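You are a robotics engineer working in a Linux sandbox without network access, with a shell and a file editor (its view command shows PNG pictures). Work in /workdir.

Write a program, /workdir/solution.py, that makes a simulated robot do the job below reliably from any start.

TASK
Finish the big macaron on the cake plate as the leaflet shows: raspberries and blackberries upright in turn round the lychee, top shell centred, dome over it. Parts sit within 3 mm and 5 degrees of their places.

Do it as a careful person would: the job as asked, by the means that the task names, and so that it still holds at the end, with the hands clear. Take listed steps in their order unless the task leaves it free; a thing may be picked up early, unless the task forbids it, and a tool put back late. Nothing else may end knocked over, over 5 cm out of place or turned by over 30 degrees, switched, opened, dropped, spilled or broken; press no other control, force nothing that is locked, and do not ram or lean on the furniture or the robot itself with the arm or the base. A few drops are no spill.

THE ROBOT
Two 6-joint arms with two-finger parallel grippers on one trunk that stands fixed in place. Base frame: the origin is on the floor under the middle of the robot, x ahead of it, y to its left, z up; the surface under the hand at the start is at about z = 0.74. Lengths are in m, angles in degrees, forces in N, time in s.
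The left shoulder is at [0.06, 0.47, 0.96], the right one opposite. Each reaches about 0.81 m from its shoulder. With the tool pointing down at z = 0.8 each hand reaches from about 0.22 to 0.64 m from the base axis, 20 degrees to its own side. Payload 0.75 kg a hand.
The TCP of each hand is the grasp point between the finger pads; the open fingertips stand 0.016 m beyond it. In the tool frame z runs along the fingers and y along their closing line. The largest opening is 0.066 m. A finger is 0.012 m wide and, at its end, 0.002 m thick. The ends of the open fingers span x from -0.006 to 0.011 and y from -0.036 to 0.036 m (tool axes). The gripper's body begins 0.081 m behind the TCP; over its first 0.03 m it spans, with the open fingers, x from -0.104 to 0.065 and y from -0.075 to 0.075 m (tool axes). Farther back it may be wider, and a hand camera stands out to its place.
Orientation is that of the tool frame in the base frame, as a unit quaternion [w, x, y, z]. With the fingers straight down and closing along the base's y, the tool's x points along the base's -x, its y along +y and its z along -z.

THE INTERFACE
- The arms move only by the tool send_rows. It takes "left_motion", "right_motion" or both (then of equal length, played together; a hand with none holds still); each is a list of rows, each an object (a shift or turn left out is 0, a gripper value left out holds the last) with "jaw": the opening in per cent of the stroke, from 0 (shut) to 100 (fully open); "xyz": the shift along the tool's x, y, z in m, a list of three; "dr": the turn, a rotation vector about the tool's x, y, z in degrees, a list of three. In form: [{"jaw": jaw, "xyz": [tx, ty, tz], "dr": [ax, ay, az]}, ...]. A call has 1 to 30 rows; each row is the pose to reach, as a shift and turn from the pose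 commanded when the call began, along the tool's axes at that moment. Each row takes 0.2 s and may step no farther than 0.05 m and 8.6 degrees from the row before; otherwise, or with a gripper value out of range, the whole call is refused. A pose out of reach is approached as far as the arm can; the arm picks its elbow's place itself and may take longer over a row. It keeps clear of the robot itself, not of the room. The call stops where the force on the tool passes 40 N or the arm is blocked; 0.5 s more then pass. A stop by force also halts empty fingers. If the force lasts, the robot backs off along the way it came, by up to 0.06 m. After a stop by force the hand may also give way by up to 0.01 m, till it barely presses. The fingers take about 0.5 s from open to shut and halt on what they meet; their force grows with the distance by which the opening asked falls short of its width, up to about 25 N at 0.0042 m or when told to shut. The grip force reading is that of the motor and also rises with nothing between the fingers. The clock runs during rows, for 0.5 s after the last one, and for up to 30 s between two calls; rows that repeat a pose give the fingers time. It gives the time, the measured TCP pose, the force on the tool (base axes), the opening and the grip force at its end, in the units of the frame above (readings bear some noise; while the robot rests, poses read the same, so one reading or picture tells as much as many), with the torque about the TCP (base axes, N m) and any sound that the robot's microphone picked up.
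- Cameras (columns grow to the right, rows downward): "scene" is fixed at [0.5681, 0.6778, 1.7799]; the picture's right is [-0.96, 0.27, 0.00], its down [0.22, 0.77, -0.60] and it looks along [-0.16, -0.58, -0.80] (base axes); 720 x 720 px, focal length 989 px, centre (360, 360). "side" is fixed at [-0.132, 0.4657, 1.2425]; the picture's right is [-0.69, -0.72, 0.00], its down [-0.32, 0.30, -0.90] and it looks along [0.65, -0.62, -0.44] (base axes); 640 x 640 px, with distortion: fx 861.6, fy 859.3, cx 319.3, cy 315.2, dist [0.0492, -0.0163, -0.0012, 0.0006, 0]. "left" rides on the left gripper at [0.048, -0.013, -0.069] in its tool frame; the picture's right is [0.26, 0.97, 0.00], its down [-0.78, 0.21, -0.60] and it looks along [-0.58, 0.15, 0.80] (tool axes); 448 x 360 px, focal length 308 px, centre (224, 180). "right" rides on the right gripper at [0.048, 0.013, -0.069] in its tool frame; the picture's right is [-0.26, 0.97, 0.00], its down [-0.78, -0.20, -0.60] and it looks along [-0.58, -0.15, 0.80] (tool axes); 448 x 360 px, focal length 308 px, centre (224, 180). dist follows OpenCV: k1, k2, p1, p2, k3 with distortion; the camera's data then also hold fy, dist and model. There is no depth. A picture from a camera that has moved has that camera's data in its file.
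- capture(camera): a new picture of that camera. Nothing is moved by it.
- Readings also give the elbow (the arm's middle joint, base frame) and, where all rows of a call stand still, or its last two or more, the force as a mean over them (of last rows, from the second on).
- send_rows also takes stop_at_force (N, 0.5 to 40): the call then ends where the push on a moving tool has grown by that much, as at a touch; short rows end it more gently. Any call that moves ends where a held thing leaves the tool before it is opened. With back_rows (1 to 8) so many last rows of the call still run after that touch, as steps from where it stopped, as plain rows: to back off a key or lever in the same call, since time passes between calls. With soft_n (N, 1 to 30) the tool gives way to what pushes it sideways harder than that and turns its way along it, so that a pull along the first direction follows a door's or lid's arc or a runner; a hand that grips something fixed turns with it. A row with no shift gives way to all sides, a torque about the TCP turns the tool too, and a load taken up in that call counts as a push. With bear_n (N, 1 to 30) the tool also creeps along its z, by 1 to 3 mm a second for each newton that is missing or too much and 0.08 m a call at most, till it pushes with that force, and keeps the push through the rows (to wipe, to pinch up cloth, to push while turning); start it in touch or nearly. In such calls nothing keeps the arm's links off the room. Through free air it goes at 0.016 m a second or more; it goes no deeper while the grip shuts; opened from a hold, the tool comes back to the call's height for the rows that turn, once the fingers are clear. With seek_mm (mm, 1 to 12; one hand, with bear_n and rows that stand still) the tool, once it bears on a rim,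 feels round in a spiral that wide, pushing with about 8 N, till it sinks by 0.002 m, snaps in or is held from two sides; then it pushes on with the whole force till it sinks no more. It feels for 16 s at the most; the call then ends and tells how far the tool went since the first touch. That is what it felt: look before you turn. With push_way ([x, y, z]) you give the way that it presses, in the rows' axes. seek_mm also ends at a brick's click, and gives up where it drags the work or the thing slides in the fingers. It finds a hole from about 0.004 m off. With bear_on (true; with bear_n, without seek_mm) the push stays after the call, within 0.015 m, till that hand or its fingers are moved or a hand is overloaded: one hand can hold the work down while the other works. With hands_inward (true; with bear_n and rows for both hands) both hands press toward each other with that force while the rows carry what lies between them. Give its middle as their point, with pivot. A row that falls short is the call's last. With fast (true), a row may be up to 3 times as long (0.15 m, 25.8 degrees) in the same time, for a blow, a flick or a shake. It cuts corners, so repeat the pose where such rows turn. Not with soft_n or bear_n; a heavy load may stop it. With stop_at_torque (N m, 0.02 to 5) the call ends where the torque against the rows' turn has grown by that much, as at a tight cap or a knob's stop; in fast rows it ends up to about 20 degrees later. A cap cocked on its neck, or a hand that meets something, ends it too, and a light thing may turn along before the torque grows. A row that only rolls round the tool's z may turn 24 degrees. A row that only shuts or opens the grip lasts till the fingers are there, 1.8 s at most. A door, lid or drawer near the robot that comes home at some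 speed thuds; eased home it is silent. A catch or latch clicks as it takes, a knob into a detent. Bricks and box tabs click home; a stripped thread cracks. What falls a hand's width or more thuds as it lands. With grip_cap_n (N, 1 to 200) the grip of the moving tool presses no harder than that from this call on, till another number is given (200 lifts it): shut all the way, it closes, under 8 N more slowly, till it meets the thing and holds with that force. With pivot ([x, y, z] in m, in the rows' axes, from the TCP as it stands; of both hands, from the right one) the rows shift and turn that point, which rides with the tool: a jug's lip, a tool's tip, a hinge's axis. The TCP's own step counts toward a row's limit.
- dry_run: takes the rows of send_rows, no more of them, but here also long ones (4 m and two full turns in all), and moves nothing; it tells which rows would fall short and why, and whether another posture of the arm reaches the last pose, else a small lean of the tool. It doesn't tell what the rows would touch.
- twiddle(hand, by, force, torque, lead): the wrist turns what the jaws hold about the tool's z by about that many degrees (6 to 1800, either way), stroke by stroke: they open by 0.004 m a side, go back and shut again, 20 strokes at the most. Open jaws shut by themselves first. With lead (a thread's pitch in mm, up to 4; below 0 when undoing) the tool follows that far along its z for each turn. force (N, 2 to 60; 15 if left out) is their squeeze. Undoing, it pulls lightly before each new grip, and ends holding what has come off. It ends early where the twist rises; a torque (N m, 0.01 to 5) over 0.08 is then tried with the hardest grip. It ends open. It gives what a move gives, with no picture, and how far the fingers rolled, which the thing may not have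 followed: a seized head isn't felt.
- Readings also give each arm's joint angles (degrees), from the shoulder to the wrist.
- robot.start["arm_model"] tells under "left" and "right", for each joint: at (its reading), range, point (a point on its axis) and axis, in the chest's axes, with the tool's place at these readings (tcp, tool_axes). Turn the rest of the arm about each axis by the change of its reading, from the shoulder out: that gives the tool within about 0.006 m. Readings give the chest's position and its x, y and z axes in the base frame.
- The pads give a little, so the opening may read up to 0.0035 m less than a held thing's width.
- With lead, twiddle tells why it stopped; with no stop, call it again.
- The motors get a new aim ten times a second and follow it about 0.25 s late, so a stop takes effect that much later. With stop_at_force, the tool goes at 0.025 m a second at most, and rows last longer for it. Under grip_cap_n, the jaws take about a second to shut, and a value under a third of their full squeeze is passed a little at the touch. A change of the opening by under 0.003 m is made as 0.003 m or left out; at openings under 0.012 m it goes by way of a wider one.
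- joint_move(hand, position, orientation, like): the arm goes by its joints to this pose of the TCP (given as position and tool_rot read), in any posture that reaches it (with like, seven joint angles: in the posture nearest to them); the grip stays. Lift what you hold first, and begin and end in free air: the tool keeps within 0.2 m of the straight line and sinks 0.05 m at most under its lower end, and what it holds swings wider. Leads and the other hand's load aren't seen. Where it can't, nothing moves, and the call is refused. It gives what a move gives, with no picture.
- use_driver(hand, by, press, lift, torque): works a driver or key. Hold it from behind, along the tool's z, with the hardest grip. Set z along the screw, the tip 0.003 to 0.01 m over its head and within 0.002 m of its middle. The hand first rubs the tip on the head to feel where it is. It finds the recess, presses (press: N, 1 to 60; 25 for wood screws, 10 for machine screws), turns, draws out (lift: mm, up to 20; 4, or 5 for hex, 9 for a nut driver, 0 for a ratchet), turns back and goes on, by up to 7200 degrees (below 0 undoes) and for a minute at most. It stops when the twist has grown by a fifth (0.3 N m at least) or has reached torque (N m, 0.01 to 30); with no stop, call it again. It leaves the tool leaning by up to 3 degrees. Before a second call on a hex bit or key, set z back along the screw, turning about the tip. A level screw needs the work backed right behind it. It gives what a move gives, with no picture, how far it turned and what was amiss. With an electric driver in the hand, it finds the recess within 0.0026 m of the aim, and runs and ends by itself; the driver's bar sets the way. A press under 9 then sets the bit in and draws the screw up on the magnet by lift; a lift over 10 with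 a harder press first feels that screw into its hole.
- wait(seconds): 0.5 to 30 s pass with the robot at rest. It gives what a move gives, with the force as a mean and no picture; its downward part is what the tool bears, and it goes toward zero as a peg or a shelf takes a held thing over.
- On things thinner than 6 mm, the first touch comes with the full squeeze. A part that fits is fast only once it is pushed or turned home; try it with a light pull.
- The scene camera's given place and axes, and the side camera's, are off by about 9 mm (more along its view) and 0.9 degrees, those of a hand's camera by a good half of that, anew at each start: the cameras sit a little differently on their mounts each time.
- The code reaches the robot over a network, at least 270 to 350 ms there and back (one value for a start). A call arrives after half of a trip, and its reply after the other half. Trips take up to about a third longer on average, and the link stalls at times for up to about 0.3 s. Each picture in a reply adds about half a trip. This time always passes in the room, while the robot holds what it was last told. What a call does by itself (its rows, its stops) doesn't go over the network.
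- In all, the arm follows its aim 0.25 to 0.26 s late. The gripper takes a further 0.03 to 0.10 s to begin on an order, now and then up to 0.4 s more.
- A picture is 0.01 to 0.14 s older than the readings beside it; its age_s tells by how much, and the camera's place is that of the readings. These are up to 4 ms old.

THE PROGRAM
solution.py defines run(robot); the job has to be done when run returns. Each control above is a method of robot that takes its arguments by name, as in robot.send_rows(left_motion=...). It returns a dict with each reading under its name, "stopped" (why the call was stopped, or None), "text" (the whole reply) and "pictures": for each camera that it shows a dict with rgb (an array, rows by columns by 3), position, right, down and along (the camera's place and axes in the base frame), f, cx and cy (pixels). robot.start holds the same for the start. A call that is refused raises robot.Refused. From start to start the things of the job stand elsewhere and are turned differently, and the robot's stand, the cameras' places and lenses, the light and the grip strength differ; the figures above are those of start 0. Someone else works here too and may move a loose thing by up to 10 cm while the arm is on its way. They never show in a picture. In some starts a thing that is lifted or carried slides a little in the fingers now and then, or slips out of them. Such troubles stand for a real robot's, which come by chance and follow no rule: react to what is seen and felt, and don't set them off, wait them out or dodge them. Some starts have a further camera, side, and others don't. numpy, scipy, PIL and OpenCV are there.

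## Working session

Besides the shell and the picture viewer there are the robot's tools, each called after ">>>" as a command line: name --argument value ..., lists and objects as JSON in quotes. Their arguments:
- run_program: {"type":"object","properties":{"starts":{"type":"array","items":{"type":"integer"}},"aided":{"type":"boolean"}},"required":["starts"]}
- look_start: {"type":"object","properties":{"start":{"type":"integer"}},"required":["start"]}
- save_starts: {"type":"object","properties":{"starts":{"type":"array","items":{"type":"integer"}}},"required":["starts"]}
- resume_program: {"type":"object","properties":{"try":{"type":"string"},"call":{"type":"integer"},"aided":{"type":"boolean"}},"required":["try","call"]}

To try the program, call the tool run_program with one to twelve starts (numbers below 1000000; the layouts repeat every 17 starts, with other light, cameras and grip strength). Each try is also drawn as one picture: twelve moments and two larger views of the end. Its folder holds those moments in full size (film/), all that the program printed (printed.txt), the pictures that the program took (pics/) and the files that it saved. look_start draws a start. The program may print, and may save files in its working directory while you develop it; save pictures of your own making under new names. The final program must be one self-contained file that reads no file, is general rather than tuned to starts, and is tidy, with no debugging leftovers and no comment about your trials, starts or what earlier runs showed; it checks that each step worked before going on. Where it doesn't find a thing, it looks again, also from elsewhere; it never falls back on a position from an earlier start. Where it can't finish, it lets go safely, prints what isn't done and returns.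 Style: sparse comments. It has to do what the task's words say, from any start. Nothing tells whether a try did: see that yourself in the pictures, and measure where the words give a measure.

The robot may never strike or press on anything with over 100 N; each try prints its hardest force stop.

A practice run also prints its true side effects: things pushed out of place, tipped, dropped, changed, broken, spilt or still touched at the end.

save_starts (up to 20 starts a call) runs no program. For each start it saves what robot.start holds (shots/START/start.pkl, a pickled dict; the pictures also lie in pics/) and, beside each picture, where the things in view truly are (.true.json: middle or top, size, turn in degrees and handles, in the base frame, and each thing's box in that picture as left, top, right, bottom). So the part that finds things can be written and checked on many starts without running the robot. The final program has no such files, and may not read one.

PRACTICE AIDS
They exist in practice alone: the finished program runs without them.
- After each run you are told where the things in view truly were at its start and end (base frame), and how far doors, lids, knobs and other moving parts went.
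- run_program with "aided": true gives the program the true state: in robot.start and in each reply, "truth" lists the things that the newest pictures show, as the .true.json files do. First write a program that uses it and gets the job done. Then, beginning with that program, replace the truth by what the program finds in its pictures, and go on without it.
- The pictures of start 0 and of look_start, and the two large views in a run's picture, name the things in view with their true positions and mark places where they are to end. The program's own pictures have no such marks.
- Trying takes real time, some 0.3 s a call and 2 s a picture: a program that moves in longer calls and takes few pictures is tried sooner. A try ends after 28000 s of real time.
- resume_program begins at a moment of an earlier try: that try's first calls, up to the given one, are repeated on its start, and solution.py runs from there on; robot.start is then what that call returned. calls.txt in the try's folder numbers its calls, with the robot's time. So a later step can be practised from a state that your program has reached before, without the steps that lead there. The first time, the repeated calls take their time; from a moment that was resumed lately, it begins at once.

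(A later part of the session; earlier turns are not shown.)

>>> run_program --starts '[40,51,52,53,55,56,58,60]' --aided true

```text
start 40: the program ran to its end; ended at 1177 s after 479 calls; force stops 0; side effects: none; picture: runs/017_start40/film.png
truly, at the start (base frame, m): cake plate middle [0.554, -0.093, 0.757], turned 128.0 degrees; raspberry middle [0.468, 0.219, 0.754], turned -94.0 degrees; blackberry middle [0.512, 0.114, 0.754], turned -44.0 degrees; raspberry middle [0.464, 0.168, 0.754], turned 6.0 degrees; blackberry middle [0.57, 0.212, 0.754], turned 56.0 degrees; raspberry middle [0.461, 0.117, 0.754], turned 106.0 degrees; blackberry middle [0.566, 0.161, 0.754], turned 156.0 degrees; raspberry middle [0.519, 0.215, 0.754], turned -154.0 degrees; blackberry middle [0.563, 0.11, 0.754], turned -104.0 degrees; peeled lychee middle [0.515, 0.165, 0.753], turned -94.0 degrees; rose topped shell middle [0.332, -0.272, 0.76], turned 152.0 degrees; cake dome middle [0.587, -0.368, 0.798], turned 69.0 degrees; fruit dish middle [0.515, 0.165, 0.745], turned -94.0 degrees; shell saucer middle [0.339, -0.204, 0.742], turned -86.0 degrees
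truly, at the end (base frame, m): cake plate middle [0.554, -0.093, 0.757], turned 128.0 degrees; raspberry middle [0.575, -0.119, 0.78], turned -107.0 degrees; blackberry middle [0.558, -0.062, 0.78], turned -89.0 degrees; raspberry middle [0.528, -0.114, 0.78], turned 1.0 degrees; blackberry middle [0.586, -0.099, 0.78], turned 51.0 degrees; raspberry middle [0.579, -0.074, 0.78], turned 105.0 degrees; blackberry middle [0.522, -0.09, 0.78], turned 176.0 degrees; raspberry middle [0.536, -0.068, 0.78], turned -132.0 degrees; blackberry middle [0.548, -0.125, 0.78], turned -173.0 degrees; peeled lychee middle [0.551, -0.093, 0.779], turned -151.0 degrees; rose topped shell middle [0.554, -0.094, 0.807], turned 129.0 degrees; cake dome middle [0.555, -0.093, 0.808], turned 95.0 degrees; green macaron box middle [0.375, -0.605, 0.762], turned -2.0 degrees; pink macaron box middle [0.375, -0.688, 0.762], turned 1.0 degrees; address label middle [0.555, -0.65, 0.815], turned -90.0 degrees; shell saucer middle [0.339, -0.204, 0.742], turned -86.0 degrees
The macaron is finished and under its dome.
[101 259s] TROUBLE forced drop raspberry [0.5075 0.215  0.7822]|[101 259s] TROUBLE dropped|[224 549s] TROUBLE forced offset raspberry 3.539
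calls 479 pics 168 time 1176.3

start 51: the program ran to its end; ended at 1387 s after 578 calls; force stops 0; side effects: none; picture: runs/017_start51/film.png
truly, at the start (base frame, m): cake plate middle [0.491, -0.088, 0.757], turned -110.0 degrees; raspberry middle [0.369, 0.203, 0.754], turned -97.0 degrees; blackberry middle [0.407, 0.096, 0.754], turned -47.0 degrees; raspberry middle [0.363, 0.153, 0.754], turned 3.0 degrees; blackberry middle [0.47, 0.19, 0.754], turned 53.0 degrees; raspberry middle [0.356, 0.102, 0.754], turned 103.0 degrees; blackberry middle [0.464, 0.14, 0.754], turned 153.0 degrees; raspberry middle [0.42, 0.197, 0.754], turned -157.0 degrees; blackberry middle [0.457, 0.089, 0.754], turned -107.0 degrees; peeled lychee middle [0.413, 0.146, 0.753], turned -97.0 degrees; rose topped shell middle [0.315, -0.266, 0.76], turned 172.0 degrees; cake dome middle [0.506, -0.333, 0.798], turned 84.0 degrees; fruit dish middle [0.413, 0.146, 0.745], turned -97.0 degrees; shell saucer middle [0.301, -0.237, 0.742], turned -91.0 degrees
truly, at the end (base frame, m): cake plate middle [0.491, -0.088, 0.757], turned -110.0 degrees; raspberry middle [0.463, -0.101, 0.78], turned -117.0 degrees; blackberry middle [0.522, -0.098, 0.78], turned -55.0 degrees; raspberry middle [0.521, -0.075, 0.78], turned -108.0 degrees; blackberry middle [0.481, -0.118, 0.78], turned -30.0 degrees; raspberry middle [0.504, -0.117, 0.78], turned 79.0 degrees; blackberry middle [0.501, -0.057, 0.78], turned -165.0 degrees; raspberry middle [0.477, -0.058, 0.78], turned -136.0 degrees; blackberry middle [0.461, -0.076, 0.78], turned -93.0 degrees; peeled lychee middle [0.492, -0.088, 0.779], turned -99.0 degrees; rose topped shell middle [0.492, -0.089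, 0.807], turned 175.0 degrees; cake dome middle [0.492, -0.089, 0.808], turned 108.0 degrees; green macaron box middle [0.325, -0.605, 0.762], turned -2.0 degrees; address label middle [0.505, -0.65, 0.815], turned -90.0 degrees; shell saucer middle [0.301, -0.237, 0.742], turned -91.0 degrees; pink macaron box middle [0.325, -0.688, 0.762], turned 1.0 degrees
The macaron is finished and under its dome.
[127 313s] TROUBLE forced offset raspberry 4.866|[140 341s] TROUBLE unseated 1|[144 351s] TROUBLE the raspberry isn't between the fingers|[173 430s] TROUBLE the raspberry isn't between the fingers|[202 511s] TROUBLE the raspberry isn't between the fingers|[231 592s] TROUBLE the raspberry isn't between the fingers|[260 676s] TROUBLE the raspberry isn't between the fingers|[309 798s] TROUBLE unseated 5
calls 578 pics 211 time 1387.0

start 52: the program ran to its end; ended at 952 s after 402 calls; force stops 0; side effects: none; picture: runs/017_start52/film.png
truly, at the start (base frame, m): cake plate middle [0.452, -0.041, 0.757], turned -90.0 degrees; raspberry middle [0.401, 0.207, 0.754], turned -89.0 degrees; blackberry middle [0.454, 0.106, 0.754], turned -39.0 degrees; raspberry middle [0.402, 0.156, 0.754], turned 11.0 degrees; blackberry middle [0.503, 0.209, 0.754], turned 61.0 degrees; raspberry middle [0.403, 0.105, 0.754], turned 111.0 degrees; blackberry middle [0.504, 0.158, 0.754], turned 161.0 degrees; raspberry middle [0.452, 0.208, 0.754], turned -149.0 degrees; blackberry middle [0.505, 0.107, 0.754], turned -99.0 degrees; peeled lychee middle [0.453, 0.157, 0.753], turned -89.0 degrees; rose topped shell middle [0.287, -0.062, 0.757], turned -119.0 degrees; cake dome middle [0.534, -0.301, 0.798], turned 50.0 degrees; shell saucer middle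 [0.32, -0.245, 0.742], turned -90.0 degrees; fruit dish middle [0.453, 0.157, 0.745], turned -89.0 degrees
truly, at the end (base frame, m): cake plate middle [0.453, -0.042, 0.757], turned -90.0 degrees; raspberry middle [0.476, -0.065, 0.78], turned -146.0 degrees; blackberry middle [0.451, -0.074, 0.78], turned -50.0 degrees; raspberry middle [0.429, -0.063, 0.78], turned -30.0 degrees; blackberry middle [0.452, -0.009, 0.78], turned 71.0 degrees; raspberry middle [0.429, -0.019, 0.78], turned 105.0 degrees; blackberry middle [0.421, -0.041, 0.78], turned 116.0 degrees; raspberry middle [0.475, -0.018, 0.78], turned -154.0 degrees; blackberry middle [0.485, -0.041, 0.78], turned -146.0 degrees; peeled lychee middle [0.453, -0.042, 0.779], turned -97.0 degrees; rose topped shell middle [0.451, -0.041, 0.807], turned -132.0 degrees; cake dome middle [0.453, -0.041, 0.808], turned 78.0 degrees; green macaron box middle [0.325, -0.605, 0.762], turned -2.0 degrees; address label middle [0.505, -0.65, 0.815], turned -90.0 degrees; shell saucer middle [0.32, -0.245, 0.742], turned -90.0 degrees; pink macaron box middle [0.325, -0.688, 0.762], turned 1.0 degrees
The macaron is finished and under its dome.
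[99 239s] TROUBLE forced drop raspberry [0.4523 0.2065 0.7703]|[99 239s] TROUBLE dropped|[162 380s] TROUBLE forced offset raspberry 4.375|[176 421s] TROUBLE unseated 5|[190 451s] TROUBLE the raspberry wasn't caught
calls 402 pics 147 time 951.8

start 53: the program ran to its end; ended at 1166 s after 513 calls; force stops 0; side effects: none; picture: runs/017_start53/film.png
truly, at the start (base frame, m): cake plate middle [0.406, -0.114, 0.757], turned 44.0 degrees; raspberry middle [0.429, 0.171, 0.754], turned -93.0 degrees; blackberry middle [0.475, 0.066, 0.754], turned -43.0 degrees; raspberry middle [0.427, 0.12, 0.754], turned 7.0 degrees; blackberry middle [0.531, 0.165, 0.754], turned 57.0 degrees; raspberry middle [0.424, 0.069, 0.754], turned 107.0 degrees; blackberry middle [0.529, 0.114, 0.754], turned 157.0 degrees; raspberry middle [0.48, 0.168, 0.754], turned -153.0 degrees; blackberry middle [0.526, 0.063, 0.754], turned -103.0 degrees; peeled lychee middle [0.478, 0.117, 0.753], turned -93.0 degrees; rose topped shell middle [0.437, -0.397, 0.759], turned 104.0 degrees; cake dome middle [0.691, -0.362, 0.798], turned -52.0 degrees; fruit dish middle [0.478, 0.117, 0.745], turned -93.0 degrees; shell saucer middle [0.461, -0.324, 0.742], turned -103.0 degrees
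truly, at the end (base frame, m): cake plate middle [0.406, -0.114, 0.757], turned 44.0 degrees; raspberry middle [0.383, -0.137, 0.78], turned -79.0 degrees; blackberry middle [0.407, -0.146, 0.78], turned -6.0 degrees; raspberry middle [0.428, -0.136, 0.78], turned 21.0 degrees; blackberry middle [0.438, -0.116, 0.78], turned 60.0 degrees; raspberry middle [0.429, -0.092, 0.78], turned 93.0 degrees; blackberry middle [0.406, -0.081, 0.78], turned 173.0 degrees; raspberry middle [0.383, -0.09, 0.78], turned -178.0 degrees; blackberry middle [0.374, -0.113, 0.78], turned -142.0 degrees; peeled lychee middle [0.404, -0.113, 0.779], turned -76.0 degrees; rose topped shell middle [0.407, -0.115, 0.807], turned 114.0 degrees; cake dome middle [0.407, -0.115, 0.808], turned -16.0 degrees; shell saucer middle [0.461, -0.324, 0.742], turned -103.0 degrees; green macaron box middle [0.375, -0.655, 0.762], turned -2.0 degrees; pink macaron box middle [0.375, -0.738, 0.762], turned 1.0 degrees; address label middle [0.555, -0.7, 0.815], turned -90.0 degrees
The macaron is finished and under its dome.
[122 289s] TROUBLE forced offset raspberry 4.272|[187 439s] TROUBLE forced drop blackberry [0.4757 0.0332 0.8273]|[187 439s] TROUBLE dropped|[240 580s] TROUBLE no clear way for the left arm|[425 985s] TROUBLE the top shell isn't between the fingers|[452 1043s] TROUBLE the right arm stopped: stopped in row 6 (right hand): the held thing left the tool; the commanded pose is now the measured one
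calls 513 pics 185 time 1165.9

start 55: the program ran to its end; ended at 872 s after 376 calls; force stops 0; side effects: none; picture: runs/017_start55/film.png
truly, at the start (base frame, m): cake plate middle [0.373, 0.001, 0.757], turned -82.0 degrees; raspberry middle [0.312, 0.261, 0.754], turned -86.0 degrees; blackberry middle [0.371, 0.164, 0.754], turned -36.0 degrees; raspberry middle [0.316, 0.211, 0.754], turned 14.0 degrees; blackberry middle [0.414, 0.269, 0.754], turned 64.0 degrees; raspberry middle [0.32, 0.16, 0.754], turned 114.0 degrees; blackberry middle [0.418, 0.218, 0.754], turned 164.0 degrees; raspberry middle [0.363, 0.265, 0.754], turned -146.0 degrees; blackberry middle [0.422, 0.168, 0.754], turned -96.0 degrees; peeled lychee middle [0.367, 0.214, 0.753], turned -86.0 degrees; rose topped shell middle [0.31, -0.206, 0.76], turned 0.0 degrees; cake dome middle [0.492, -0.268, 0.798], turned -146.0 degrees; fruit dish middle [0.367, 0.214, 0.745], turned -86.0 degrees; shell saucer middle [0.323, -0.25, 0.742], turned -95.0 degrees; leaflet middle [0.727, -0.136, 0.873], turned -91.0 degrees
truly, at the end (base frame, m): cake plate middle [0.373, 0.001, 0.757], turned -82.0 degrees; raspberry middle [0.398, -0.019, 0.78], turned -101.0 degrees; blackberry middle [0.34, -0.002, 0.78], turned -61.0 degrees; raspberry middle [0.347, 0.02, 0.78], turned 2.0 degrees; blackberry middle [0.374, 0.004, 0.779], turned 107.0 degrees; raspberry middle [0.355, -0.024, 0.78], turned 105.0 degrees; blackberry middle [0.404, 0.006, 0.78], turned 129.0 degrees; raspberry middle [0.392, 0.026, 0.78], turned -164.0 degrees; blackberry middle [0.368, 0.032, 0.78], turned -68.0 degrees; peeled lychee middle [0.367, 0.214, 0.753], turned -86.0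 degrees; rose topped shell middle [0.31, -0.206, 0.76], turned 0.0 degrees; cake dome middle [0.492, -0.268, 0.798], turned -146.0 degrees; green macaron box middle [0.325, -0.555, 0.762], turned -2.0 degrees; address label middle [0.505, -0.6, 0.815], turned -90.0 degrees; pink macaron box middle [0.325, -0.638, 0.762], turned 1.0 degrees; shell saucer middle [0.323, -0.25, 0.742], turned -95.0 degrees
Not done: blackberry, lychee, top shell, dome (the blackberry isn't where it was).
[113 255s] TROUBLE forced offset raspberry 4.242|[151 334s] TROUBLE forced drop blackberry [0.3572 0.0133 0.8253]|[151 334s] TROUBLE dropped|[210 460s] TROUBLE the blackberry isn't where it was|[252 554s] TROUBLE the blackberry isn't where it was|[276 615s] TROUBLE the blackberry isn't where it was|[300 676s] TROUBLE the blackberry isn't where it was|[324 737s] TROUBLE the blackberry isn't where it was|[349 800s] TROUBLE the blackberry isn't where it was|[373 862s] TROUBLE the blackberry isn't where it was
calls 376 pics 151 time 872.0

start 56: the program ran to its end; ended at 884 s after 396 calls; force stops 0; side effects: none; picture: runs/017_start56/film.png
truly, at the start (base frame, m): cake plate middle [0.352, -0.167, 0.757], turned 155.0 degrees; raspberry middle [0.425, 0.128, 0.754], turned -94.0 degrees; blackberry middle [0.469, 0.023, 0.754], turned -44.0 degrees; raspberry middle [0.421, 0.077, 0.754], turned 6.0 degrees; blackberry middle [0.526, 0.121, 0.754], turned 56.0 degrees; raspberry middle [0.418, 0.026, 0.754], turned 106.0 degrees; blackberry middle [0.523, 0.07, 0.754], turned 156.0 degrees; raspberry middle [0.476, 0.124, 0.754], turned -154.0 degrees; blackberry middle [0.52, 0.019, 0.754], turned -104.0 degrees; peeled lychee middle [0.472,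 0.073, 0.753], turned -94.0 degrees; rose topped shell middle [0.341, -0.407, 0.76], turned -100.0 degrees; cake dome middle [0.499, -0.374, 0.798], turned -82.0 degrees; fruit dish middle [0.472, 0.073, 0.745], turned -94.0 degrees; shell saucer middle [0.314, -0.384, 0.742], turned -82.0 degrees; leaflet middle [0.696, -0.252, 0.873], turned -87.0 degrees
truly, at the end (base frame, m): cake plate middle [0.352, -0.167, 0.757], turned 155.0 degrees; raspberry middle [0.339, -0.197, 0.78], turned -112.0 degrees; blackberry middle [0.34, -0.137, 0.78], turned -63.0 degrees; raspberry middle [0.381, -0.18, 0.78], turned -38.0 degrees; blackberry middle [0.382, -0.156, 0.78], turned 79.0 degrees; raspberry middle [0.366, -0.138, 0.78], turned 99.0 degrees; blackberry middle [0.322, -0.178, 0.78], turned 110.0 degrees; raspberry middle [0.323, -0.152, 0.78], turned 135.0 degrees; blackberry middle [0.364, -0.196, 0.78], turned -145.0 degrees; peeled lychee middle [0.351, -0.167, 0.779], turned -129.0 degrees; rose topped shell middle [0.352, -0.167, 0.807], turned -65.0 degrees; cake dome middle [0.352, -0.167, 0.808], turned -48.0 degrees; shell saucer middle [0.314, -0.384, 0.742], turned -82.0 degrees; green macaron box middle [0.325, -0.705, 0.762], turned -2.0 degrees; address label middle [0.505, -0.75, 0.815], turned -90.0 degrees; pink macaron box middle [0.325, -0.788, 0.762], turned 1.0 degrees
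The macaron is finished and under its dome.
[115 277s] TROUBLE forced drop raspberry [0.424  0.0005 0.8139]|[115 277s] TROUBLE dropped
calls 396 pics 142 time 883.4

start 58: the program ran to its end; ended at 838 s after 399 calls; force stops 0; side effects: none; picture: runs/017_start58/film.png
truly, at the start (base frame, m): cake plate middle [0.417, -0.141, 0.757], turned -103.0 degrees; raspberry middle [0.386, 0.112, 0.754], turned -87.0 degrees; blackberry middle [0.443, 0.013, 0.754], turned -37.0 degrees; raspberry middle [0.389, 0.062, 0.754], turned 13.0 degrees; blackberry middle [0.488, 0.118, 0.754], turned 63.0 degrees; raspberry middle [0.392, 0.011, 0.754], turned 113.0 degrees; blackberry middle [0.491, 0.067, 0.754], turned 163.0 degrees; raspberry middle [0.437, 0.115, 0.754], turned -147.0 degrees; blackberry middle [0.493, 0.016, 0.754], turned -97.0 degrees; peeled lychee middle [0.44, 0.064, 0.753], turned -87.0 degrees; rose topped shell middle [0.293, -0.35, 0.76], turned -78.0 degrees; cake dome middle [0.478, -0.36, 0.798], turned 101.0 degrees; fruit dish middle [0.44, 0.064, 0.745], turned -87.0 degrees; shell saucer middle [0.312, -0.352, 0.742], turned -104.0 degrees
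truly, at the end (base frame, m): cake plate middle [0.417, -0.141, 0.757], turned -103.0 degrees; raspberry middle [0.444, -0.124, 0.78], turned -129.0 degrees; blackberry middle [0.386, -0.134, 0.78], turned -7.0 degrees; raspberry middle [0.39, -0.158, 0.78], turned -2.0 degrees; blackberry middle [0.409, -0.172, 0.78], turned -3.0 degrees; raspberry middle [0.434, -0.168, 0.78], turned 96.0 degrees; blackberry middle [0.425, -0.11, 0.78], turned 88.0 degrees; raspberry middle [0.4, -0.113, 0.78], turned 158.0 degrees; blackberry middle [0.448, -0.148, 0.78], turned -87.0 degrees; peeled lychee middle [0.416, -0.141, 0.779], turned -111.0 degrees; rose topped shell middle [0.417, -0.142, 0.807], turned -63.0 degrees; cake dome middle [0.418, -0.141, 0.808], turned 129.0 degrees; shell saucer middle [0.312, -0.352, 0.742], turned -104.0 degrees; green macaron box middle [0.325, -0.705, 0.762], turned -2.0 degrees; address label middle [0.505, -0.75, 0.815], turned -90.0 degrees; pink macaron box middle [0.325, -0.788, 0.762], turned 1.0 degrees
The macaron is finished and under its dome.
[147 312s] TROUBLE forced offset raspberry 3.816|[167 355s] TROUBLE forced drop blackberry [0.4471 0.0212 0.8022]|[167 355s] TROUBLE dropped|[277 586s] TROUBLE the blackberry isn't where it was
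calls 399 pics 147 time 838.3

start 60: the program ran to its end; ended at 999 s after 422 calls; force stops 0; side effects: none; picture: runs/017_start60/film.png
truly, at the start (base frame, m): cake plate middle [0.372, -0.016, 0.757], turned -3.0 degrees; raspberry middle [0.379, 0.24, 0.754], turned -99.0 degrees; blackberry middle [0.413, 0.131, 0.754], turned -49.0 degrees; raspberry middle [0.371, 0.19, 0.754], turned 1.0 degrees; blackberry middle [0.48, 0.224, 0.754], turned 51.0 degrees; raspberry middle [0.363, 0.139, 0.754], turned 101.0 degrees; blackberry middle [0.472, 0.173, 0.754], turned 151.0 degrees; raspberry middle [0.429, 0.232, 0.754], turned -159.0 degrees; blackberry middle [0.463, 0.123, 0.754], turned -109.0 degrees; peeled lychee middle [0.421, 0.181, 0.753], turned -99.0 degrees; rose topped shell middle [0.351, -0.26, 0.759], turned 96.0 degrees; cake dome middle [0.494, -0.317, 0.798], turned 11.0 degrees; shell saucer middle [0.315, -0.177, 0.742], turned -84.0 degrees; fruit dish middle [0.421, 0.181, 0.745], turned -99.0 degrees; leaflet middle [0.729, -0.137, 0.873], turned -81.0 degrees
truly, at the end (base frame, m): cake plate middle [0.372, -0.016, 0.757], turned -3.0 degrees; raspberry middle [0.393, -0.041, 0.78], turned -119.0 degrees; blackberry middle [0.339, -0.013, 0.78], turned 4.0 degrees; raspberry middle [0.348, -0.037, 0.78], turned -18.0 degrees; blackberry middle [0.371, -0.047, 0.78], turned -56.0 degrees; raspberry middle [0.351, 0.009, 0.78], turned 90.0 degrees; blackberry middle [0.373, 0.016, 0.78], turned 167.0 degrees; raspberry middle [0.396, 0.005, 0.78], turned 178.0 degrees; blackberry middle [0.404, -0.017, 0.78], turned -142.0 degrees; peeled lychee middle [0.371, -0.016, 0.779], turned -112.0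 degrees; rose topped shell middle [0.371, -0.017, 0.807], turned 116.0 degrees; cake dome middle [0.371, -0.017, 0.808], turned 48.0 degrees; green macaron box middle [0.325, -0.555, 0.762], turned -2.0 degrees; address label middle [0.505, -0.6, 0.815], turned -90.0 degrees; pink macaron box middle [0.325, -0.638, 0.762], turned 1.0 degrees; label feeder middle [0.531, -0.6, 0.777], turned -90.0 degrees
The macaron is finished and under its dome.
[164 368s] TROUBLE forced offset blackberry 4.686|[178 399s] TROUBLE unseated 4|[191 431s] TROUBLE forced drop blackberry [0.4016 0.0649 0.806 ]|[191 431s] TROUBLE dropped|[258 585s] TROUBLE the blackberry isn't between the fingers
calls 422 pics 150 time 998.6
```

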